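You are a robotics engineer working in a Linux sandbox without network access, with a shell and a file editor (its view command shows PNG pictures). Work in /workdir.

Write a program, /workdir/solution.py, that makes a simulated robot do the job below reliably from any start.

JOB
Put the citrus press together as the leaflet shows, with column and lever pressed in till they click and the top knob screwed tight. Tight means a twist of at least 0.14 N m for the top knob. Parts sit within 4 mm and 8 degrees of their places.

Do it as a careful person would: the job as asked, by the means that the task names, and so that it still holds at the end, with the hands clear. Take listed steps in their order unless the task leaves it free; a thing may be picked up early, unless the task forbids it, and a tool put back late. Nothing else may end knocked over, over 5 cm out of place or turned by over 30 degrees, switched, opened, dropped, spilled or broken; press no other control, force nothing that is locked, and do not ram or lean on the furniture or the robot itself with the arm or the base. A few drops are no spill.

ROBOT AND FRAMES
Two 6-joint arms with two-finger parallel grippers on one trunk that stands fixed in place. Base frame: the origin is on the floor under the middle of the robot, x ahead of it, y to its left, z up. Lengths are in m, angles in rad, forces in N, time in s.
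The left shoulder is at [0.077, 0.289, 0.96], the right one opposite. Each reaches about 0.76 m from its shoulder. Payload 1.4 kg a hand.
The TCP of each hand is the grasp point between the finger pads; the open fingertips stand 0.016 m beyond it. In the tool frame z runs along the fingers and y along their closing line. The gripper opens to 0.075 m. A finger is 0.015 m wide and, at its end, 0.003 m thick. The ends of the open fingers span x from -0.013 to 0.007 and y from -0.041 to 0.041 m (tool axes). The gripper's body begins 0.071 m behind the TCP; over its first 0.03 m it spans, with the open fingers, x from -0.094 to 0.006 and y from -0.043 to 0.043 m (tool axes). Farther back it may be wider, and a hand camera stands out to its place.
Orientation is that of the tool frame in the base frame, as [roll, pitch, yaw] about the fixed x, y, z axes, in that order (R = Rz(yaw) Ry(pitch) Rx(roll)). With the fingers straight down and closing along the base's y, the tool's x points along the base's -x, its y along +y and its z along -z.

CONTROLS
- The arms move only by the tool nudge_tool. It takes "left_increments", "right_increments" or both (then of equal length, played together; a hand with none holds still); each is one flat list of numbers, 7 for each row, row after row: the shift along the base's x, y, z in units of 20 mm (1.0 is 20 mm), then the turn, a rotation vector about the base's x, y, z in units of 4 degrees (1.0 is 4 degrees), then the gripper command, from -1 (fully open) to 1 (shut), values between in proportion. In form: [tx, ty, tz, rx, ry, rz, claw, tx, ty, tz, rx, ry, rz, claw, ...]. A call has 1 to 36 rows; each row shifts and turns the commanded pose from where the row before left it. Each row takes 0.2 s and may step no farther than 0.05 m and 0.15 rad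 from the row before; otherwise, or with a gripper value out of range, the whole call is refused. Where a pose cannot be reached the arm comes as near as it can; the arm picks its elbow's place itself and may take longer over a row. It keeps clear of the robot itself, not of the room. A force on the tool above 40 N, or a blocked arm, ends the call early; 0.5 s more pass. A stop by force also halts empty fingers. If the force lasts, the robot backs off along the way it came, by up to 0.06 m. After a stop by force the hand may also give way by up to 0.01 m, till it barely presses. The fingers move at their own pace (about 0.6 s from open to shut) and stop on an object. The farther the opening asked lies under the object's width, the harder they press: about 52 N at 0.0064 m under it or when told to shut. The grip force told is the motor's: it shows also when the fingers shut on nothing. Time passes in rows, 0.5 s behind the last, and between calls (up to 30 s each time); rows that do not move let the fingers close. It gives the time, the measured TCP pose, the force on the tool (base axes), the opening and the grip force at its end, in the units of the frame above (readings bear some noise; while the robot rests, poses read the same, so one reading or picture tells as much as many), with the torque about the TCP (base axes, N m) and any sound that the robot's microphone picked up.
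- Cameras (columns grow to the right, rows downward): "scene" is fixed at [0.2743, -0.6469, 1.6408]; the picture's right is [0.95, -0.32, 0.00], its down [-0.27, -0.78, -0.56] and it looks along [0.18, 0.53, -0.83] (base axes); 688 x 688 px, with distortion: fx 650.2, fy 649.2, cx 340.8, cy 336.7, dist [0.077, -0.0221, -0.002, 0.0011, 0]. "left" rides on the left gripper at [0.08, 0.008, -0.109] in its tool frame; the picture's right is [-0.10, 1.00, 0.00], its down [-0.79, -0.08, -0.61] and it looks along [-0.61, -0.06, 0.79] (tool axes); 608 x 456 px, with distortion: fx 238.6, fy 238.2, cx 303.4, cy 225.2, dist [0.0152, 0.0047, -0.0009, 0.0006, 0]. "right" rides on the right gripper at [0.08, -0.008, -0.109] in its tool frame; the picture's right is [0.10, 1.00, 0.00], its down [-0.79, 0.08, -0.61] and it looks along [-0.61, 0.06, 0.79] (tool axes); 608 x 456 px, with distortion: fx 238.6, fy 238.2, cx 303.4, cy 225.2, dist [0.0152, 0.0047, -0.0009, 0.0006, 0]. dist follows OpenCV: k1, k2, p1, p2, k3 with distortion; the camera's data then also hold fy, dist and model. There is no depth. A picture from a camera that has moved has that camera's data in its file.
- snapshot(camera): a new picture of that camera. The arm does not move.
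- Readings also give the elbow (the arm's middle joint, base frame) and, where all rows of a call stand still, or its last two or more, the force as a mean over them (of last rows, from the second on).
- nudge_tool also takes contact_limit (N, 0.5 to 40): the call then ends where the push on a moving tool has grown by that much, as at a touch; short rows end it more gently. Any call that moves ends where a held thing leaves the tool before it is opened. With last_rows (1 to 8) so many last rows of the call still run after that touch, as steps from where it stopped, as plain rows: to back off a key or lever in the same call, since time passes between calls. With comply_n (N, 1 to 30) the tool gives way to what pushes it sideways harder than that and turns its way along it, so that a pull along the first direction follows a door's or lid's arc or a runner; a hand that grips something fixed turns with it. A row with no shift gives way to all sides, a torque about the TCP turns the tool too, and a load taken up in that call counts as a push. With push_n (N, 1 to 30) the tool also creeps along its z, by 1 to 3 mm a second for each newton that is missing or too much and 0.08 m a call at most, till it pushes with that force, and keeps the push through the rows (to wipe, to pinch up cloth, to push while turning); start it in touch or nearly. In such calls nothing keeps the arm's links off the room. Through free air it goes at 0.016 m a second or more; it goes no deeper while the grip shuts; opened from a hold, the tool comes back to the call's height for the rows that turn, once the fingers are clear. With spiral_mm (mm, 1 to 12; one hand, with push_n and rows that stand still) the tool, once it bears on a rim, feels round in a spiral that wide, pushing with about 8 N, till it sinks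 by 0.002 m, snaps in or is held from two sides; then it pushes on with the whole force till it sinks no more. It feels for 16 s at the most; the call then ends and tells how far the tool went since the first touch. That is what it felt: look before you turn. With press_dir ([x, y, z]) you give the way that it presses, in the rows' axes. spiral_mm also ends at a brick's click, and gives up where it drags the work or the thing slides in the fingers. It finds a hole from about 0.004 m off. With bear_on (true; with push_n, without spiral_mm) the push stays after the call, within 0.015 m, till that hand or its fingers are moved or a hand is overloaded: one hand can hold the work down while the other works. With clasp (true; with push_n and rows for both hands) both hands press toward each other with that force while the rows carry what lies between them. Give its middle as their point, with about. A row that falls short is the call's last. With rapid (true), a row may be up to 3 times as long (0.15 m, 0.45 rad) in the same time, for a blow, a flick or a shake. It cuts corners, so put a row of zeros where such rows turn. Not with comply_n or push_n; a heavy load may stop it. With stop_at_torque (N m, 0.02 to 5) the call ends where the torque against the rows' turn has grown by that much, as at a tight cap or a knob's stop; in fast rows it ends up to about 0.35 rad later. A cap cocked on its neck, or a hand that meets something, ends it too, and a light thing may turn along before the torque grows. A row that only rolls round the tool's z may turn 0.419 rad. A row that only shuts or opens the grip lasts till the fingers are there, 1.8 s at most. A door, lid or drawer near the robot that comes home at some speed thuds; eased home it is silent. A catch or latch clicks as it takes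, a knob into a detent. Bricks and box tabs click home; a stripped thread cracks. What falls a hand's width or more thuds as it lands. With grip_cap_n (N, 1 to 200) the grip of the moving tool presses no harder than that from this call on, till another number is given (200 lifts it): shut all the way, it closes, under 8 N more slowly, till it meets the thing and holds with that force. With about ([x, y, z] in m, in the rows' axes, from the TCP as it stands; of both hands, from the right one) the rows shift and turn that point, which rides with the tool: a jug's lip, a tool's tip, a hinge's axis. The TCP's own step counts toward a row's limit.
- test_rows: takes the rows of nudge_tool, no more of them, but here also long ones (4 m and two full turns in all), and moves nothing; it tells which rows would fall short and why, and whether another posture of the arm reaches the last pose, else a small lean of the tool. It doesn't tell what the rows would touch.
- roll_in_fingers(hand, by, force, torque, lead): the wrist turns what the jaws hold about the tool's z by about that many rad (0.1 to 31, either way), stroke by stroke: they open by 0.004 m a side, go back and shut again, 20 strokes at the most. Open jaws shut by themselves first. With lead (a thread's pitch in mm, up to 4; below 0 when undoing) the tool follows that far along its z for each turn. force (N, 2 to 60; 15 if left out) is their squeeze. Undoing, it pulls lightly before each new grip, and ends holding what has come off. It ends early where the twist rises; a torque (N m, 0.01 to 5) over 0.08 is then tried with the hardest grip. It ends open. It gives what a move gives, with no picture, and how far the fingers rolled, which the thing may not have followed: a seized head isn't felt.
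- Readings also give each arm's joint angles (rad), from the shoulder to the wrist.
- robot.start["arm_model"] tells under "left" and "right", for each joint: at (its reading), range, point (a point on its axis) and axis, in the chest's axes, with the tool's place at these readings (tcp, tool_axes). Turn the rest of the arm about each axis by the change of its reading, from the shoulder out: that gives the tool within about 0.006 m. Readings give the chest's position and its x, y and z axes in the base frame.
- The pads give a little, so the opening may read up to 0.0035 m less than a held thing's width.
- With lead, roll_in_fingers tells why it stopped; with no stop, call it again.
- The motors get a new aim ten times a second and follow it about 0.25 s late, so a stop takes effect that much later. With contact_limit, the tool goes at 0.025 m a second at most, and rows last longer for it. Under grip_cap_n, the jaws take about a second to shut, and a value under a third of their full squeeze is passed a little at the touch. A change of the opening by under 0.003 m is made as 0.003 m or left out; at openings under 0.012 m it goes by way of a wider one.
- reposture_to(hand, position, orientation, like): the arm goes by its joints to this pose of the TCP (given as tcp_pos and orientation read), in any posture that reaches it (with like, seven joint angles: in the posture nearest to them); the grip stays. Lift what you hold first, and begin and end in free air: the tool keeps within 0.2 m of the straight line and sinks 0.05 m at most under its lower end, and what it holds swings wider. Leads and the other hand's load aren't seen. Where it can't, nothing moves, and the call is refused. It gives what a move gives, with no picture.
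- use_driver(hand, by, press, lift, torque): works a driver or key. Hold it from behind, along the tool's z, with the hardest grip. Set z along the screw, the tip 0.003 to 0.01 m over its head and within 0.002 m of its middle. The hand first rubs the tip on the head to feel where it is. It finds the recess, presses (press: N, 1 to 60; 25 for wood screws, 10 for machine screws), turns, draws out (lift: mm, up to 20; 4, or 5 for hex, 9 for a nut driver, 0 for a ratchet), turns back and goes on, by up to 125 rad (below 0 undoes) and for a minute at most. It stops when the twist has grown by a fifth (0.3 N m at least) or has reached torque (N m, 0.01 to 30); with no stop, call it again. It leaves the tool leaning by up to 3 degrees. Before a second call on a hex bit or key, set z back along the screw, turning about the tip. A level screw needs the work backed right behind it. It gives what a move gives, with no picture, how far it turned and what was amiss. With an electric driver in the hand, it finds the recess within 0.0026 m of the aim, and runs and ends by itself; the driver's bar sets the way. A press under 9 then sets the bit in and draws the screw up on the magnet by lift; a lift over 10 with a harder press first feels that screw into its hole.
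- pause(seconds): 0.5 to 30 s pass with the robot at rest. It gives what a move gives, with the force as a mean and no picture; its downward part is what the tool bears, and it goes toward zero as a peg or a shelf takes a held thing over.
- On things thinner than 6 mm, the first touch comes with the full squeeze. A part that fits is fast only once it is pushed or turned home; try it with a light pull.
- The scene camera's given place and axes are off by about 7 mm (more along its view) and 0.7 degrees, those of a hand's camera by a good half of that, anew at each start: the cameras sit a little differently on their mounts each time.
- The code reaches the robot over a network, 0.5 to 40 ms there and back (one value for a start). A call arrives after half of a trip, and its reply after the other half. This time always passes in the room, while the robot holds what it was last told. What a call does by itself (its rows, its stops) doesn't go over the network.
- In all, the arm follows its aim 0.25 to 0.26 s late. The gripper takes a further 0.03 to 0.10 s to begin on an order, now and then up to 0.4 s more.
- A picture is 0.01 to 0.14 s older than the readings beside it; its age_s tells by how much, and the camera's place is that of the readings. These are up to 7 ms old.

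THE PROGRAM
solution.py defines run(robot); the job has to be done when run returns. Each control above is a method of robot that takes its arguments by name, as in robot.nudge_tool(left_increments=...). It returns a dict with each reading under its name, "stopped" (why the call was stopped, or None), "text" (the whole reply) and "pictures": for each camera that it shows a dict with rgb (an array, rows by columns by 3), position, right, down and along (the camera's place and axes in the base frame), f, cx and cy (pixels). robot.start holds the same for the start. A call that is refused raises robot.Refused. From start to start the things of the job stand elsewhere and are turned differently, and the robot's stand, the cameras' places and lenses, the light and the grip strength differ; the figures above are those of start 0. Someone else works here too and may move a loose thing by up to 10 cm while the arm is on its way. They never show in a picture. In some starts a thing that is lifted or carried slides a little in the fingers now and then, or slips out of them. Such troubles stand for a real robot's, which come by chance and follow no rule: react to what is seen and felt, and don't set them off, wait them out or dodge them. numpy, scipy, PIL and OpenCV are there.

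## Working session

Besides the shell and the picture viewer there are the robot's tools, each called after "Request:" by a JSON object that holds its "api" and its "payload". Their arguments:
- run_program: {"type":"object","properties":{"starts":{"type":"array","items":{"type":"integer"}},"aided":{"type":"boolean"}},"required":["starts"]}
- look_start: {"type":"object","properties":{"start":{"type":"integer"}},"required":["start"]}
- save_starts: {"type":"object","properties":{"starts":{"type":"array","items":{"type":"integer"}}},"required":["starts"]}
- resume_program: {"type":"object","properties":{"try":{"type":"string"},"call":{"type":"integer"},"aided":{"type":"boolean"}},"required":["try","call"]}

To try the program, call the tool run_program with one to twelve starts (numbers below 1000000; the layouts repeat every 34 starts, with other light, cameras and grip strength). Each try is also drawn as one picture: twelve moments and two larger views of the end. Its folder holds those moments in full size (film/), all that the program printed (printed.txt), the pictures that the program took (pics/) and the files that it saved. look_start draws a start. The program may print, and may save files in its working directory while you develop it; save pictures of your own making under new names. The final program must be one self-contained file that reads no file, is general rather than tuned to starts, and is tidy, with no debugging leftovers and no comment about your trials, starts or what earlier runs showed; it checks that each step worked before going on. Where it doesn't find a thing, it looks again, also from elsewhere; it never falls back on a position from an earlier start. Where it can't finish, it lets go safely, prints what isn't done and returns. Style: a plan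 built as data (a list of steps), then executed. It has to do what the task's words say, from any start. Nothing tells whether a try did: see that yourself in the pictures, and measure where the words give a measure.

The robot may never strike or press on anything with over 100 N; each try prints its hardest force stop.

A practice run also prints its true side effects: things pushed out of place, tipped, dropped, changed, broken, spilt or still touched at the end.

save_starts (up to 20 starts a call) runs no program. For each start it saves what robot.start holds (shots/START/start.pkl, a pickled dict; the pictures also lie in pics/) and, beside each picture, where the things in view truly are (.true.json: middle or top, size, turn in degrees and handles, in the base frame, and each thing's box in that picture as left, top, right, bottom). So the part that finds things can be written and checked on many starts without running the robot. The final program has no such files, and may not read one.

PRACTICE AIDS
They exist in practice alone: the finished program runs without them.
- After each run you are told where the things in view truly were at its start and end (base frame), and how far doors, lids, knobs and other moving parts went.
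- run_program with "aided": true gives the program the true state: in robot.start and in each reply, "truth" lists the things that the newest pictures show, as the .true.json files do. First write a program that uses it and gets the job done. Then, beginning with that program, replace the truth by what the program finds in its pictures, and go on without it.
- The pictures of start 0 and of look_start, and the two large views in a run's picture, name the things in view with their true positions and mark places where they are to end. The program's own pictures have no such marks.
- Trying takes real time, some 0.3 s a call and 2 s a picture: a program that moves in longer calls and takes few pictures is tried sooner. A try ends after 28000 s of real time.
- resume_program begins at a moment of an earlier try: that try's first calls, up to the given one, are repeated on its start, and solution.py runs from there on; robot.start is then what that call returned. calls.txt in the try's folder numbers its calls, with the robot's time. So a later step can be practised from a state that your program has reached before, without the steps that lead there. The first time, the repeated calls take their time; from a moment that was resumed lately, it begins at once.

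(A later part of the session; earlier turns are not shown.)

```bash
cd /workdir; cat src/h_rig.py src/j_hands.py src/k_fitter.py
```

```text
# ---------------------------------------------------------------- moving and looking

class Snag(Exception):
    """Something did not go as meant; the step that meets it tries anew."""


def other_hand(hand):
    return HANDS[1 - HANDS.index(hand)]


def eased(count):
    run = np.arange(1, count + 1) / count
    return run * run * (3 - 2 * run)


class Rig:
    """The robot with its belief: moves in the true base frame, and takes pictures into the belief."""

    DRAG = np.array([2.5, 5.0, 2.0, 4.0, 4.5, 3.5]) * 1e-3
    STIFFNESS = np.array([80.0, 80.0, 70.0, 14.0, 12.0, 12.0])

    def __init__(self, robot):
        self.robot, self.belief, self.reply = robot, Belief(), robot.start
        self.aim = {hand: self.reading(hand) for hand in HANDS}
        self.asked = {hand: FULL_OPEN for hand in HANDS}
        self.bias = {hand: np.zeros(6) for hand in HANDS}
        self.way = {hand: np.zeros(6) for hand in HANDS}
        self.sounds = []
        self.note(robot.start)
        for camera in ("scene", *HANDS):
            self.mount(View(camera, robot.start["pictures"][camera]))

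    def mount(self, view):
        """Start a camera's pose off; a hand's camera is set right by the fingers that it sees."""
        name, hand = view.camera + " camera", view.camera if view.camera in HANDS else None
        local = nominal_mount(hand) if hand else view.told
        axes = np.kron(np.eye(2), local[:3, :3])
        doubt = spread_of((3, 3, 5.5), 0.35) if hand else spread_of((6, 6, 11), 0.6)
        self.belief.put(name, local, axes @ doubt @ axes.T, hand)
        if hand:
            view.pose, tool = self.belief.pose(name), self.tool(hand)
            fingers, body = gripper_meshes(hand, round(self.opening(hand) / MM))
            slopes, doubt = self.belief.between(hand, name)
            fit = Fit(view, fingers, tool, doubt, [(body, tool)])
            if fit.support > 0.4:
                self.belief.learn(slopes, doubt, fit.twist, fit.left)

    def reading(self, hand):
        return pose(self.reply[hand + "_tcp_pos"], Rotation.from_euler("xyz", self.reply[hand + "_orientation"]).as_matrix())

    def note(self, reply):
        self.reply = reply
        self.sounds += [str(value) for key, value in reply.items() if "sound" in key or "heard" in key]
        for hand in HANDS:
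            swing, lift, _, elbow, pitch, yaw, roll = reply[hand + "_joint angles"]
            side = 1 if hand == "right" else -1
            q = np.array([side * swing, lift, elbow, pitch, side * (np.pi / 2 - yaw), side * roll])
            q += np.linalg.lstsq(jacobian(hand, q), twist_between(forward(hand, q), self.reading(hand)), rcond=0.02)[0]
            self.belief.moved(hand, q)

    def tool(self, hand):
        return self.belief.pose(hand)

    def joints(self, hand):
        return self.belief.arms[hand].q

    def opening(self, hand):
        return self.reply[hand + "_opening"]

    def room(self, hand, ignore=(), alone=False):
        other = other_hand(hand)
        return Room(self.belief, hand, ignore, None if alone else arm_balls(self.belief, other, self.opening(other)))

    def play(self, hand, aims, **options):
        """Send the commanded poses as rows; returns why they ended early, or None."""
        rows, last = [], self.aim[hand]
        for aim in aims:
            step = twist_between(last, aim)
            count = 1 + int(max(np.linalg.norm(step[:3]) / 0.048, np.linalg.norm(step[3:]) / 0.145))
            rows += [[*step[:3] / count / 0.02, *step[3:] / count / (4 * DEG), 1 - 2 * self.asked[hand] / FULL_OPEN]] * count
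            last = aim
        for first in range(0, len(rows), 36):
            flat = [float(x) for row in rows[first:first + 36] for x in row]
            self.note(self.robot.nudge_tool(**{hand + "_increments": flat}, **options))
            ended = self.reply["stopped"] or next((key for key in self.reply if "out of reach" in key), None)
            if ended:
                self.relax(hand)
                return ended
        self.aim[hand] = last
        return None

    def relax(self, hand):
        self.aim[hand], self.bias[hand], self.way[hand] = self.reading(hand), np.zeros(6), np.zeros(6)

    def follow(self, hand, postures, **options):
        """Go through joint postures, aiming ahead of each joint's friction and of the load's sag."""
        aims, last = [], self.joints(hand)
        for q in postures:
            if leeway(q) < -0.12:
                raise Snag("out of reach")
            self.way[hand] = np.clip(self.way[hand] + (q - last) / 0.002, -1, 1)
            weight = holding_torques(hand, q, self.belief.arms[hand].load) - holding_torques(hand, q, 0.0)
            ahead = self.way[hand] * self.DRAG + self.bias[hand] - weight / self.STIFFNESS
            aims.append(forward(hand, np.clip(q + ahead, JOINT_LOW - [0, 0, 0.12, 0, 0, 0], JOINT_HIGH)))
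            last = q
        return self.play(hand, aims, **options)

    def travel(self, hand, goal, ignore=()):
        """Go to a joint posture by a free way."""
        path = self.room(hand, ignore).route(self.joints(hand), goal, self.opening(hand))
        if path is None:
            raise Snag("no free way")
        postures = []
        for a, b in zip(path, path[1:]):
            tools = forward(hand, np.linspace(a, b, 9))
            length, turn = np.sum([gap(A, B) for A, B in zip(tools, tools[1:])], 0)
            count = 2 + int(max(length / 0.03, turn / 0.095, abs(b - a).max() / 0.12))
            postures += [a + (b - a) * u for u in eased(count)] + [b]
        ended = self.follow(hand, postures)
        if ended:
            raise Snag(ended)

    def slide(self, hand, goal, step=0.012, start=None, **options):
        """Go to a tool pose in a straight line; returns why it ended early, or None."""
        start = self.tool(hand) if start is None else start
        twist = twist_between(start, goal)
        count = 1 + int(max(np.linalg.norm(twist[:3]) / step, np.linalg.norm(twist[3:]) / 0.06))
        tools = np.array([nudged(start, twist * u) for u in eased(count)])
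        return self.follow(hand, self.belief.arms[hand].joints(tools), **options)

    def settle(self, hand, goal, sideways=0.0008, upward=0.0015, point=(0, 0, 0), tries=8):
        """Correct in free air till a point of the tool frame is where the goal puts it; tells whether it got there."""
        wanted = self.belief.arms[hand].joints(goal)
        for attempt in range(tries + 1):
            miss = carry(goal, point) - carry(self.tool(hand), point)
            if np.linalg.norm(miss[:2]) < sideways and abs(miss[2]) < upward and gap(self.tool(hand), goal)[1] < 0.7 * DEG:
                return True
            if attempt < tries:
                self.bias[hand] = np.clip(self.bias[hand] + 0.6 * (wanted - self.joints(hand)), -0.05, 0.05)
                self.follow(hand, [wanted])
        return False

    def jaws(self, hand, opening, force=None):
        self.asked[hand] = opening
        self.play(hand, [self.aim[hand]], **({"grip_cap_n": force} if force else {}))

    def picture(self, camera):
        view = View(camera, self.robot.snapshot(camera=camera)["pictures"][camera])
        self.mask(view)
        return view

    def mask(self, view):
        view.pose = self.belief.pose(view.camera + " camera")
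        pieces, centres, radii = [(TRUNK, np.eye(4))] if view.camera == "scene" else [], [], []
        for hand, arm in self.belief.arms.items():
            pieces += [(mesh, self.tool(hand)) for mesh in gripper_meshes(hand, round(self.opening(hand) / MM))]
            links, sizes = link_balls(hand, arm.q + arm.bent(arm.q))
            centres += list(links)
            radii += list(sizes * 1.1)
            if hand != view.camera:
                centres += list(carry(self.tool(hand), [(x, 0, -0.123) for x in np.linspace(0.089, 0, 9)]))
                radii += [0.021] + [0.011] * 8
        view.block(pieces, (centres, radii))

    def study(self, view, first=()):
        """Learn from each part that the picture should show, the surest first; returns the fits by name."""
        belief, camera, worth = self.belief, view.camera + " camera", {}
        for name in belief.parts():
            points = carry(belief.pose(name), PARTS[name].hull)
            size = view.shows(points).sum() * (view.focal[0] * 0.008 / max(view.depth(points.mean(0)), 0.05)) ** 2
            if size > 500 or (name in first and size > 0):
                worth[name] = size / (np.trace(belief.between(name, camera)[1][:3, :3]) + 0.002 ** 2)
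        return {name: belief.sight(view, name) for name in sorted(worth, key=worth.get, reverse=True)}

    def look(self, camera, first=()):
        return self.study(self.picture(camera), first)

    def viewpoints(self, hand, target, distances):
        """Free postures from which the hand's camera sees the target, with the unit rays from the target to the camera."""
        room, mount = self.room(hand), self.belief.local[hand + " camera"]
        ahead = np.arctan2(*(target - SHOULDER[hand])[1::-1])
        turn, tilt, distance, aside = np.array(list(itertools.product(
            np.arange(-100, 101, 12.5) * DEG, np.arange(-10, 91, 10) * DEG, distances, (-0.5, 0, 0.5)))).T
        tools = np.tile(np.eye(4), (len(turn), 1, 1))
        tools[:, :3, :3] = aimed(ahead + turn, tilt)
        local = carry(mount, unit(np.c_[aside, 0 * aside - 0.42, 0 * aside + 1]) * distance[:, None])
        tools[:, :3, 3] = target - np.einsum("nij,nj->ni", tools[:, :3, :3], local)
        q = room.arm.joints(tools)
        able = leeway(q) > 0.1
        able[able] = room.clearance(q[able], self.opening(hand)) > 0.028
        rays = placed(tools[able], mount[None, :3, 3])[:, 0] - target
        return q[able], rays, abs(aside[able])


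# ---------------------------------------------------------------- taking and setting down

PARKED = {"left": np.array([0.35, -0.45, 1.9, 1.4, 0, 0]), "right": np.array([-0.35, -0.45, 1.9, 1.4, 0, 0])}


class Hands:
    """Takes parts up, looks at them in the fingers and sets them down."""

    def __init__(self, rig):
        self.rig, self.belief = rig, rig.belief
        self.name, self.held = None, None

    def park(self, hand):
        if abs(self.rig.joints(hand) - PARKED[hand]).max() > 0.1:
            self.rig.travel(hand, PARKED[hand])

    def reach(self, hand, tool, ignore=()):
        q = self.belief.arms[hand].joints(tool)
        if leeway(q) < 0:
            raise Snag("out of reach")
        self.rig.travel(hand, q, ignore)

    def in_fingers(self, shifts, turns):
        """A doubt of the held part that is given about the TCP and in the tool's axes."""
        tool = self.rig.tool(self.held.hand)
        change = lever_arm(self.belief.pose(self.name)[:3, 3] - tool[:3, 3]) @ np.kron(np.eye(2), tool[:3, :3])
        return change @ spread_of(shifts, turns) @ change.T

    def take(self, name, leg, force):
        rig, belief, hand = self.rig, self.belief, leg.hand

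        def grasp(height=0.0):
            return raised(belief.pose(name) @ leg.variant @ leg.grasp, height)

        self.park(other_hand(hand))
        rig.jaws(hand, jaw_gap(leg.width, PICK_GAP), 200)
        self.reach(hand, grasp(PICK_RISE))
        for height, margin in ((0.025, 3.0), (0.0, 1.0)):
            belief.loosen(name, spread_of((margin, margin, 0), (0, 0, margin * (PARTS[name].turns < 9))))
            fit = rig.look(hand, [name]).get(name)
            if fit and fit.seen > 30 and not fit.good:
                raise Snag(f"the {name} is not where it was")
            ended = rig.slide(hand, grasp(height))
            if ended:
                raise Snag(ended)
        rig.settle(hand, grasp(), 0.0012, 0.0015, tries=3)
        rig.jaws(hand, 0.0, force)
        if not -0.005 < rig.opening(hand) - leg.width < 0.003 or rig.opening(hand) < 0.0005:
            raise Snag(f"the fingers did not close on the {name}")
        self.name, self.held = name, leg
        belief.hand_over(name, hand)
        belief.loosen(name, self.in_fingers((0.5, 3, 0.5), (3, 1, 3)))
        belief.pin(name, hand, rig.tool(hand) @ inv(leg.variant @ leg.grasp), self.in_fingers((50, 0.3, 50), (0.7, 50, 0.7)))
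        belief.arms[hand].load = PARTS[name].mass
        ended = rig.slide(hand, grasp(PICK_RISE))
        if ended:
            raise Snag(ended)
        self.look_at_held()

    def look_at_held(self):
        self.belief.loosen(self.name, self.in_fingers((1.5, 0.1, 1.5), (0.3, 2.5, 0.3)))
        return self.rig.look(self.held.hand, [self.name])

    def tool_for(self, goal):
        return goal @ inv(self.belief.local[self.name] @ self.held.variant)

    def let_go(self):
        rig, hand, name = self.rig, self.held.hand, self.name
        self.belief.hand_over(name, None)
        self.belief.arms[hand].load = 0.0
        rig.jaws(hand, jaw_gap(self.held.width, PICK_GAP), 200)
        self.name, self.held = None, None

    def withdraw(self, hand):
        """Back the open fingers straight out of where they are, the freest way."""
        rig, tool = self.rig, self.rig.tool(hand)
        room, best = rig.room(hand), []
        for back, up, length in itertools.product((0, 1, 3), (0, 1), (0.03, 0.06)):
            if back or up:
                way = unit(up * UP - back * tool[:3, 2])
                tools = np.array([shift(*way * d) @ tool for d in np.linspace(0.004, length, 8)])
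                q = room.arm.joints(tools)
                if leeway(q).min() > 0:
                    clear = np.minimum(room.clearance(q, rig.opening(hand), True), 0.02)
                    best.append((4 * min(clear.min(), 0.004) + clear[-1] + 0.3 * clear.mean() + 0.01 * length, tools[-1]))
        if best:
            rig.slide(hand, max(best, key=lambda option: option[0])[1], 0.015)

    def watch(self, hand, target, worker):
        """Bring the free hand's camera to where it sees the target past the working arm, from another side than that arm's own."""
        rig = self.rig
        q, rays, aside = rig.viewpoints(hand, target, (0.17, 0.22, 0.28, 0.36))
        centres, radii = arm_balls(self.belief, worker, rig.opening(worker), loaded=False)
        lines = target + unit(rays)[:, None] * np.linspace(0.025, 0.2, 12)[:, None]
        past = np.minimum(Room.to_balls(lines, 0.0, centres, radii), 0.02)
        own = unit(self.belief.pose(worker + " camera")[:3, 3] - target)
        score = (60 * past - 6 * np.linalg.norm(rays, axis=1) - 1.5 * abs(unit(rays) @ own) - 0.4 * aside
                 - 2 * abs(unit(rays)[:, 2] - 0.3) - 0.1 * np.linalg.norm(q - rig.joints(hand), axis=1))
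        for k in np.argsort(-score)[:3]:
            try:
                rig.travel(hand, q[k])
                return True
            except Snag:
                continue
        return False


# ---------------------------------------------------------------- mounting

@dataclass
class Step:
    """A part goes onto its host. It meets the host `entry` above its seat and is brought in `rise` above it."""
    part: str
    host: str
    entry: float
    rise: float
    grip: float = 200
    finish: str = None


class Fitter:
    def __init__(self, rig, area):
        self.rig, self.belief, self.hands, self.area = rig, rig.belief, Hands(rig), area

    def seat(self, step):
        """The pose that the part is to have, reckoned from its host."""
        host, base = PARTS[step.host], self.belief.pose("base")
        frame = min(self.belief.pose(step.host) @ host.alike @ inv(host.seat), key=lambda T: gap(T, base)[1])
        if host.turns > 4:
            frame = pose(self.belief.pose(step.host)[:3, 3], base[:3, :3]) @ inv(host.seat)
        return frame @ PARTS[step.part].seat

    def off_seat(self, step):
        seat, lies = self.seat(step), self.belief.pose(step.part)
        return min((twist_between(seat, T) for T in lies @ PARTS[step.part].alike), key=lambda twist: twist[3:] @ twist[3:])

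    def mount(self, step):
        hands = self.hands
        while True:
            leg = Ways(self.belief, step.part, self.seat(step), step.rise, self.area, hands.held).best()
            if leg is None:
                raise Snag(f"no way to bring the {step.part} to its seat")
            if not hands.held:
                hands.take(step.part, leg, step.grip)
            elif leg.final:
                return self.insert(step, leg)
            else:
                self.set_down(leg)

    def set_down(self, leg):
        rig, hands, name = self.rig, self.hands, self.hands.name
        hands.reach(leg.hand, hands.tool_for(raised(leg.goal, 0.04)))
        hands.look_at_held()
        rig.slide(leg.hand, hands.tool_for(raised(leg.goal, 0.008)))
        rig.settle(leg.hand, hands.tool_for(raised(leg.goal, 0.005)), 0.003, 0.0015, tries=3)
        rig.slide(leg.hand, hands.tool_for(raised(leg.goal, -0.005)), 0.004)
        hands.let_go()
        self.belief.put(name, leg.goal @ inv(leg.variant), spread_of((4, 4, 0.3), (0.5, 0.5, 4)))
        hands.withdraw(leg.hand)
        rig.look(leg.hand, [name])

    def insert(self, step, leg):
        rig, hands, belief, hand, name = self.rig, self.hands, self.belief, leg.hand, step.part
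        turn, helper = inv(self.seat(step)) @ leg.goal, other_hand(hand)

        def at(height):
            return hands.tool_for(raised(self.seat(step) @ turn, height))

        def height():
            return self.off_seat(step)[2]

        hands.reach(hand, at(step.rise))
        hands.look_at_held()
        rig.slide(hand, at(step.entry + 0.008))
        watched = hands.watch(helper, carry(self.seat(step), (0, 0, step.entry + 0.005)), hand)
        for attempt in range(4):
            rig.look(helper if watched else "scene", [name, step.host])
            rig.look(hand, [name, step.host])
            rig.settle(hand, at(step.entry + 0.003), point=belief.local[name][:3, 3])
            rig.slide(hand, at(max(step.entry - 0.012, -0.004)), 0.003)
            self.trace(step, max(step.entry - 0.012, -0.004))
            if height() < max(step.entry - 0.004, 0.002):
                break
            rig.slide(hand, at(step.entry + 0.008))
        else:
            raise Snag(f"the {name} does not go in")
        for level in np.arange(-0.005, height() - 0.004, 0.025)[::-1]:
            rig.slide(hand, at(level), 0.007)
            self.trace(step, level)
        hands.let_go()
        hands.withdraw(hand)
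        belief.loosen(name, spread_of((1, 1, 3), (1, 1, 1)))
        rig.look(hand, [name])
        if watched:
            rig.look(helper, [name])
        self.trace(step, 0)
        belief.hand_over(name, step.host)

    def trace(self, step, level):
        pass

    def bear_down(self, hand, goal, most):
        """Press down harder and harder without leaving the place, till something snaps in."""
        rig, arm = self.rig, self.belief.arms[hand]
        rig.sounds.clear()
        for force in np.arange(3, most, 3):
            arm.load = -force / 9.81
            if rig.follow(hand, [arm.joints(goal)] * 2) or rig.sounds:
                break
        for share in (0.6, 0.3, 0):
            arm.load = -share * force / 9.81
            rig.follow(hand, [arm.joints(goal)] * 2)
        return bool(rig.sounds)

    def click_column(self, step):
        rig, hands, belief = self.rig, self.hands, self.belief
        options = []
        for hand in HANDS:
            top, room = carry(belief.pose("column"), (0, 0, 0.207)), rig.room(hand, alone=True)
            for tilt in np.arange(10, 80, 5) * DEG:
                axes = aimed(np.arctan2(*(top - SHOULDER[hand])[1::-1]), tilt)
                tool = pose(top + (0, 0, 0.004) - axes @ (0.003, 0, 0.012), axes)
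                q = room.arm.joints(np.array([tool, raised(tool, 0.03)]))
                if leeway(q).min() > 0.2 and room.clearance(q[1], 0.022) > 0.01:
                    options.append((tilt, hand, inv(belief.pose("column")) @ tool))
        _, hand, grasp = min(options, key=lambda option: option[0])
        hands.park(other_hand(hand))
        rig.jaws(hand, 0.022, 200)
        hands.reach(hand, raised(belief.pose("column") @ grasp, 0.03))
        rig.look(hand, ["column"])
        rig.slide(hand, belief.pose("column") @ grasp)
        rig.settle(hand, belief.pose("column") @ grasp, 0.001, tries=4)
        rig.jaws(hand, 0.0)
        clicked = self.bear_down(hand, rig.tool(hand), 37)
        rig.jaws(hand, 0.022)
        hands.withdraw(hand)
        belief.put("column", min(PARTS["column"].seat @ PARTS["column"].alike, key=lambda T: gap(T, belief.local["column"])[1]),
                   spread_of((0.3, 0.3, 0.1), (0.4, 0.4, 1.5)), "base")
        rig.look(hand, ["column"])
        return clicked


PLAN = [
    Step("column", "base", 0.027, 0.045, finish="click"),
    Step("cup", "base", 0.003, 0.03, grip=20),
    Step("spacer", "column", 0.177, 0.2),
    Step("ring arm", "column", 0.137, 0.16),
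    Step("funnel", "ring arm", 0.018, 0.04, grip=30),
    Step("strainer", "funnel", 0.012, 0.04, grip=25),
    Step("spring", "column", 0.11, 0.133, grip=20),
    Step("head", "column", 0.062, 0.085),
    Step("buffer", "column", 0.017, 0.04, grip=20),
    Step("knob", "column", 0.012, 0.025, finish="screw"),
    Step("lever", "head", 0.0206, 0.035, finish="click"),
]
```

```bash
cd /workdir; cat dev/hook.py dev/aid.py dev/e8.py dev/lib.py dev/build.py dev/mont.py; ls runs runs/017_start8 | head -80
```

```text
# ======================= DEV HOOKS
import pickle, os, time, hashlib
np.set_printoptions(precision=1,suppress=True,linewidth=200)
_NAME={'press base':'base','ring arm':'ring arm','press head':'head','square spacer':'spacer','rubber buffer':'buffer','juice cup':'cup','juice funnel':'funnel','strainer cone':'strainer','top knob':'knob','return spring':'spring','square column':'column','press lever':'lever','press leaflet':'leaflet'}
_CEN={'base':(0,-55,22.5),'ring arm':(0,-51,13.5),'head':(7,-47.5,22.5),'column':(0,0,108),'lever':(0,0,71),'leaflet':(0,0,132.5)}
def _truepose(t):
    n=_NAME[t['name']]; c=np.array(_CEN.get(n,(0,0,t['size'][2]*500)))*MM; R=rot_z(t['yaw']*DEG)
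    if n=='column': R=R@rot_y(-np.pi/2)
    if n=='lever': R=R@rot_x(-np.pi/2)
    ctr=np.array(t['centre'])
    if n not in('column','lever') and abs(t['foot_top_z'][0]-0.74)<0.0006: ctr[2]=0.74+c[2]
    return shift(*ctr)@R@shift(*-c)
_LOG=open('log.txt','w'); _T0=time.time(); _RIG=[]; _TRUTH={}; _N=[0]
def log(*a): print('%6.1f'%(_RIG[0].reply['t'] if _RIG else 0),*a,file=_LOG,flush=True)
def tw(A,B): t=twist_between(A,B); return np.r_[t[:3]*1e3,t[3:]/DEG]
try:
    for _n,_g in pickle.load(open(_GRASPS,'rb')).items(): PARTS[_n].__dict__['grasps']=_g
except Exception as e: print('no grasp cache',e)
class _Robot:
    def __init__(s,r): s.r=r; s.start=r.start; s.Refused=r.Refused; s.keep(r.start)
    def keep(s,r):
        for t in r.get('truth') or []:
            if t['name'] in _NAME: _TRUTH[_NAME[t['name']]]=t
    def __getattr__(s,k):
        def f(**a):
            r=getattr(s.r,k)(**a); s.keep(r); _N[0]+=1
            odd={k:v for k,v in r.items() if v and not any(x in k for x in('tcp_pos','orientation','wrist_force','moment','opening','grasp_force','joint','elbow','chest','mean force','pictures','truth')) and k not in('t','text')}
            if odd and k!='snapshot': log('  REPLY',_N[0],odd)
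            return r
        return f
_init=Rig.__init__
def _i(s,robot): _init(s,_Robot(robot)); _RIG[:]=[s]
Rig.__init__=_i
_study=Rig.study; os.makedirs('o',exist_ok=True)
def _s(s,view,first=()):
    import copy
    pickle.dump((view.camera,view.rgb.astype(np.uint8),view.focal,view.middle,view.lens,view.told,s.belief.__dict__|{'arms':{h:a.__dict__ for h,a in s.belief.arms.items()}},{h:s.opening(h) for h in HANDS},dict(_TRUTH)),open(f'o/{_N[0]:04d}_{view.camera}.pkl','wb'))
    F=_study(s,view,first); view.pose=s.belief.pose(view.camera+' camera')
    im=cv2.resize(view.rgb[...,::-1].astype(np.uint8),None,fx=2,fy=2,interpolation=cv2.INTER_CUBIC)
    for n,f in F.items():
        if len(f.trace) and n in s.belief.local:
            for p in view.project(carry(s.belief.pose(n),f.trace.points)): cv2.circle(im,tuple(np.round(((p+0.5)*2-0.5)*4).astype(int)),2,(0,255,0) if f.good else (0,0,255),-1,cv2.LINE_AA,2)
    cv2.imwrite(f'o/{_N[0]:04d}_{view.camera}.jpg',im[:560] if view.camera!='scene' else im,[1,88])
    log(' look',_N[0],view.camera,' '.join(f"{n[:3]}{'' if f.good else '!'}:{f.support:.2f}/{f.surprise:.1f}" for n,f in F.items() if f.seen))
    return F
Rig.study=_s
def truth(*names):
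    r=_RIG[0]; r.robot.snapshot(camera='scene')
    for n in names: t=_TRUTH[n]; log('  TRUTH',n,t['centre'],t['yaw'],t['tilt'],t['foot_top_z'],{k:v for k,v in t.items() if k not in('name','centre','yaw','tilt','foot_top_z','size')})

def checkpoint(tag,**more):
    r=_RIG[0]; r.note(r.robot.pause(seconds=0.5))
    d={k:v for k,v in r.__dict__.items() if k not in('robot','reply','belief')}
    b=r.belief.__dict__|{'arms':{h:a.__dict__ for h,a in r.belief.arms.items()}}
    pickle.dump((d,b,_N[0],dict(_TRUTH),more),open(f'cp_{_N[0]}.pkl','wb')); log('CHECKPOINT',tag,_N[0])
def restore(robot,path):
    d,b,_N[0],t,more=pickle.load(open(path,'rb')); _TRUTH.update(t)
    r=Rig.__new__(Rig); r.__dict__.update(d); r.robot=_Robot(robot); r.belief=B=Belief(); arms=b.pop('arms'); B.__dict__.update(b)
    for h in HANDS: B.arms[h].__dict__.update(arms[h])
    r.note(robot.start); _RIG[:]=[r]; return r,more
def wrench(rig,h):
    r=rig.reply; return np.r_[r[h+'_wrist_force'],r[h+'_moment']]
def _tr(s,step,level):
    if step.part=='spacer' and level>0.16: truth('spacer','column')
    h=s.hands.held.hand if s.hands.held else None; o=s.off_seat(step)
    log('  z',round(level*1e3),'off',np.r_[o[:3]*1e3,o[3:]/DEG],'F',wrench(s.rig,h)[:3] if h else '')
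Fitter.trace=_tr
def _wrap(cls,name,fmt):
    f=getattr(cls,name)
    def g(s,*a,**k):
        t=time.process_time(); n=_N[0]; r=f(s,*a,**k); m=fmt(s,r,*a)
        if m is not None: log(name,m,'cpu %.1f calls %d'%(time.process_time()-t,_N[0]-n))
        return r
    setattr(cls,name,g)
def _azt(T):
    out=np.cross(T[:3,1],UP); return round(np.arctan2(out[1],out[0])/DEG),round(np.arctan2(T[:3,2]@unit(out),-T[2,2])/DEG)
_wrap(Ways,'best',lambda s,r:r and f'{s.part.name} {r.hand} cost {r.cost:.1f} final {r.final} w {r.width*1e3:.0f} at {r.grasp[:3,3]*1e3} pick {_azt(s.lies@r.variant@r.grasp)} place {_azt(r.goal@r.grasp)} {r.goal[:2,3]*1e3}')
_wrap(Hands,'take',lambda s,r,name,leg,*a:f'{name} opening {s.rig.opening(leg.hand)*1e3:.1f} inhand {tw(leg.grasp,inv(s.belief.local[name]@leg.variant))} F {wrench(s.rig,leg.hand)[:3]} dz {tw(s.rig.reading(leg.hand),s.rig.aim[leg.hand])[2]:.1f}')
_wrap(Rig,'settle',lambda s,r,h,goal,*a:f'{r} {tw(goal,s.tool(h))} bias {s.bias[h]*1e3}')
_wrap(Hands,'watch',lambda s,r,h,target,w:f'{r} {(s.belief.pose(h+" camera")[:3,3]-target)*1e3}')
_MOV=open('moves.txt','w'); _play=Rig.play
def _p(s,hand,aims,**o):
    n=_N[0]; r=_play(s,hand,aims,**o); q=backward(hand,aims[-1])
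    with np.printoptions(precision=3): a=str(s.joints(hand))
    print(n+1,_N[0],hand[0],len(aims),a,'dq',(q-s.joints(hand))*1e3,'F',wrench(s,hand),'op %.1f'%(s.opening(hand)*1e3),(r or '')[:60],file=_MOV,flush=True); return r
Rig.play=_p
def aided_start(robot):
    rig=Rig(robot); B=rig.belief; rng=np.random.default_rng(0)
    for n,t in _TRUTH.items():
        if n=='leaflet': continue
        B.put(n,nudged(_truepose(t),np.r_[rng.normal(size=2)*0.002,0,0,0,rng.normal()*DEG]),spread_of((5,5,1 if n=='lever' else 0.15),(2,2,3) if n=='lever' else (0.1,0.1,3 if n!='spring' else 90)))
    for c in ('scene',*HANDS):
        v=View(c,robot.start['pictures'][c]); rig.mask(v)
        if c=='scene': rig.study(v)
    centre=carry(B.pose('base'),PARTS['base'].mesh.centre)
    for h in HANDS:
        seen=[]; home=rig.joints(h)
        for k in range(2):
            q,rays,aside=rig.viewpoints(h,centre,(0.28,0.34))
            low=B.arms[h].tool(q)[:,2,3]<0.86
            score=-9*low-0.3*aside+(np.min([np.linalg.norm(q-s,axis=1) for s in seen],0) if seen else -np.linalg.norm(q-home,axis=1))-3*np.maximum(0.6-unit(rays)[:,2],0)
            rig.travel(h,q[score.argmax()]); seen.append(rig.joints(h)); rig.look(h)
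            log(h,rig.joints(h),tw(rig.reading(h),rig.tool(h)),np.sqrt(np.diag(B.between(h,'base')[1]))*[1e3,1e3,1e3,57,57,57])
        rig.travel(h,PARKED[h])
    log({n:tw(_truepose(_TRUTH[n]),B.pose(n))[[0,1,2,5]] for n in B.parts()})
    return rig
def run(robot):
    rig=aided_start(robot); B=rig.belief
    area=cv2.convexHull(np.vstack([carry(B.pose(n),PARTS[n].hull)[:,:2] for n in B.parts()]).astype(np.float32))[:,0]
    F=Fitter(rig,area)
    for step in PLAN[:9]:
        log('=====',step.part); F.mount(step)
        if step.part=='column': log('clicked',F.click_column(step))
        truth(step.part); checkpoint(step.part,area=area)
import sys,glob,pickle
sys.path.insert(0,'/workdir/dev')
for f in sorted(glob.glob('/workdir/src/*.py')): exec(compile(open(f).read(),f,'exec'))
np.set_printoptions(precision=2,suppress=True,linewidth=170)
def draw(view,items,sc=2,crop=None):
    im=cv2.resize(view.rgb[...,::-1].astype(np.uint8),None,fx=sc,fy=sc,interpolation=cv2.INTER_CUBIC)
    for u,col in items:
        for p in u: cv2.circle(im,tuple(np.round(((p+0.5)*sc-0.5)*4).astype(int)),2,col,-1,cv2.LINE_AA,2)
    if crop is not None:
        x0,y0,x1,y1=[int(c*sc) for c in crop]; im=np.pad(im,((900,900),(900,900),(0,0)))[y0+900:y1+900,x0+900:x1+900]
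    return np.ascontiguousarray(im)
def sheet(ims,cols,name='/workdir/v/a.png'):
    H=max(i.shape[0] for i in ims); W=max(i.shape[1] for i in ims)
    ims=[np.pad(i,((0,H-i.shape[0]),(0,W-i.shape[1]),(0,0))) for i in ims]
    while len(ims)%cols: ims.append(ims[0]*0)
    cv2.imwrite(name,np.vstack([np.hstack(ims[i:i+cols]) for i in range(0,len(ims),cols)]))
def label(im,s): cv2.putText(im,str(s),(3,14),0,0.5,(0,255,0),1); return im
import json,time,hashlib,os
import cadm
NAME={k:(v if v!='ring' else 'ring arm') for k,v in cadm.NAME.items()}
def layout(s):
    T={}
    for f in glob.glob(f'/workdir/shots/{s}/pics/*.true.json'):
        for t in json.load(open(f))['things']:
            if t['name'] in NAME: T[NAME[t['name']]]=cadm.truepose(t)
    return T
def cached():
    key=open('/workdir/dev/gkey').read().strip(); f=f'/workdir/dev/gr_{key}.pkl'
    if not os.path.exists(f): pickle.dump({n:p.grasps for n,p in PARTS.items() if p.pinches},open(f,'wb'))
    for n,g in pickle.load(open(f,'rb')).items(): PARTS[n].__dict__['grasps']=g
def azt(T): 
    z=T[:3,2]; x=-T[:3,0]; y=T[:3,1]; out=np.cross(y,UP); return round(np.arctan2(out[1],out[0])/DEG),round(np.arctan2(z@unit(out),-z[2])/DEG)

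def state(f):
    cam,rgb,focal,middle,lens,told,b,op,truth=pickle.load(open(f,'rb'))
    v=View(cam,dict(rgb=rgb,f=focal[0],fy=focal[1],cx=middle[0],cy=middle[1],dist=lens,position=told[:3,3],right=told[:3,0],down=told[:3,1],along=told[:3,2]))
    B=Belief(); arms=b.pop('arms'); B.__dict__.update(b)
    for h in HANDS: B.arms[h].__dict__.update(arms[h])
    r=Rig.__new__(Rig); r.belief=B; r.reply={h+'_opening':op[h] for h in HANDS}; r.mask(v); return r,v,truth
def tw(A,B): t=twist_between(A,B); return np.r_[t[:3]*1e3,t[3:]/DEG]
# usage: build.py [dev files...]  -> solution.py
import sys,glob,hashlib,os,subprocess
src=''.join(open(f).read() for f in sorted(glob.glob('/workdir/src/*.py')))
if len(sys.argv)>1:
    key=open('/workdir/dev/gkey').read().strip(); f=f'/workdir/dev/gr_{key}.pkl'
    if not os.path.exists(f): subprocess.run(['python','-c','import sys;sys.path.insert(0,"/workdir/dev");from lib import *;cached()'])
    src+=f'\n_GRASPS={f!r}\n'+''.join(open('/workdir/dev/'+f+'.py').read() for f in sys.argv[1:])
open('/workdir/solution.py','w').write(src); compile(src,'s','exec'); print(len(src.splitlines()),'lines')
import sys, cv2, numpy as np
# usage: mont.py out cols scale files... (file may be path@x0,y0,x1,y1)
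out=sys.argv[1]; cols=int(sys.argv[2]); sc=float(sys.argv[3]); ims=[]
for f in sys.argv[4:]:
    p,*c=f.split('@'); im=cv2.imread(p)
    if c: x0,y0,x1,y1=map(int,c[0].split(',')); im=im[y0:y1,x0:x1]
    im=cv2.resize(im,None,fx=sc,fy=sc,interpolation=cv2.INTER_CUBIC if sc>1 else cv2.INTER_AREA)
    cv2.putText(im,p.split('/')[-1][:-4],(3,14),0,0.5,(0,255,0),1); ims.append(im)
H=max(i.shape[0] for i in ims); W=max(i.shape[1] for i in ims)
ims=[np.pad(i,((0,H-i.shape[0]),(0,W-i.shape[1]),(0,0))) for i in ims]
while len(ims)%cols: ims.append(ims[0]*0)
cv2.imwrite(out,np.vstack([np.hstack(ims[i:i+cols]) for i in range(0,len(ims),cols)]))
runs:
003_start4
004_start1
005_start19
006_start19
006_start3
007_start7
008_start7
009_start17
009_start3
010_start8
011_start8
012_start8
013_start8
014_start8
015_start8
016_start8
017_start8

runs/017_start8:
calls.txt
cp_56.pkl
cp_87.pkl
film
film.png
log.txt
moves.txt
o
pics
printed.txt
solution.py
```

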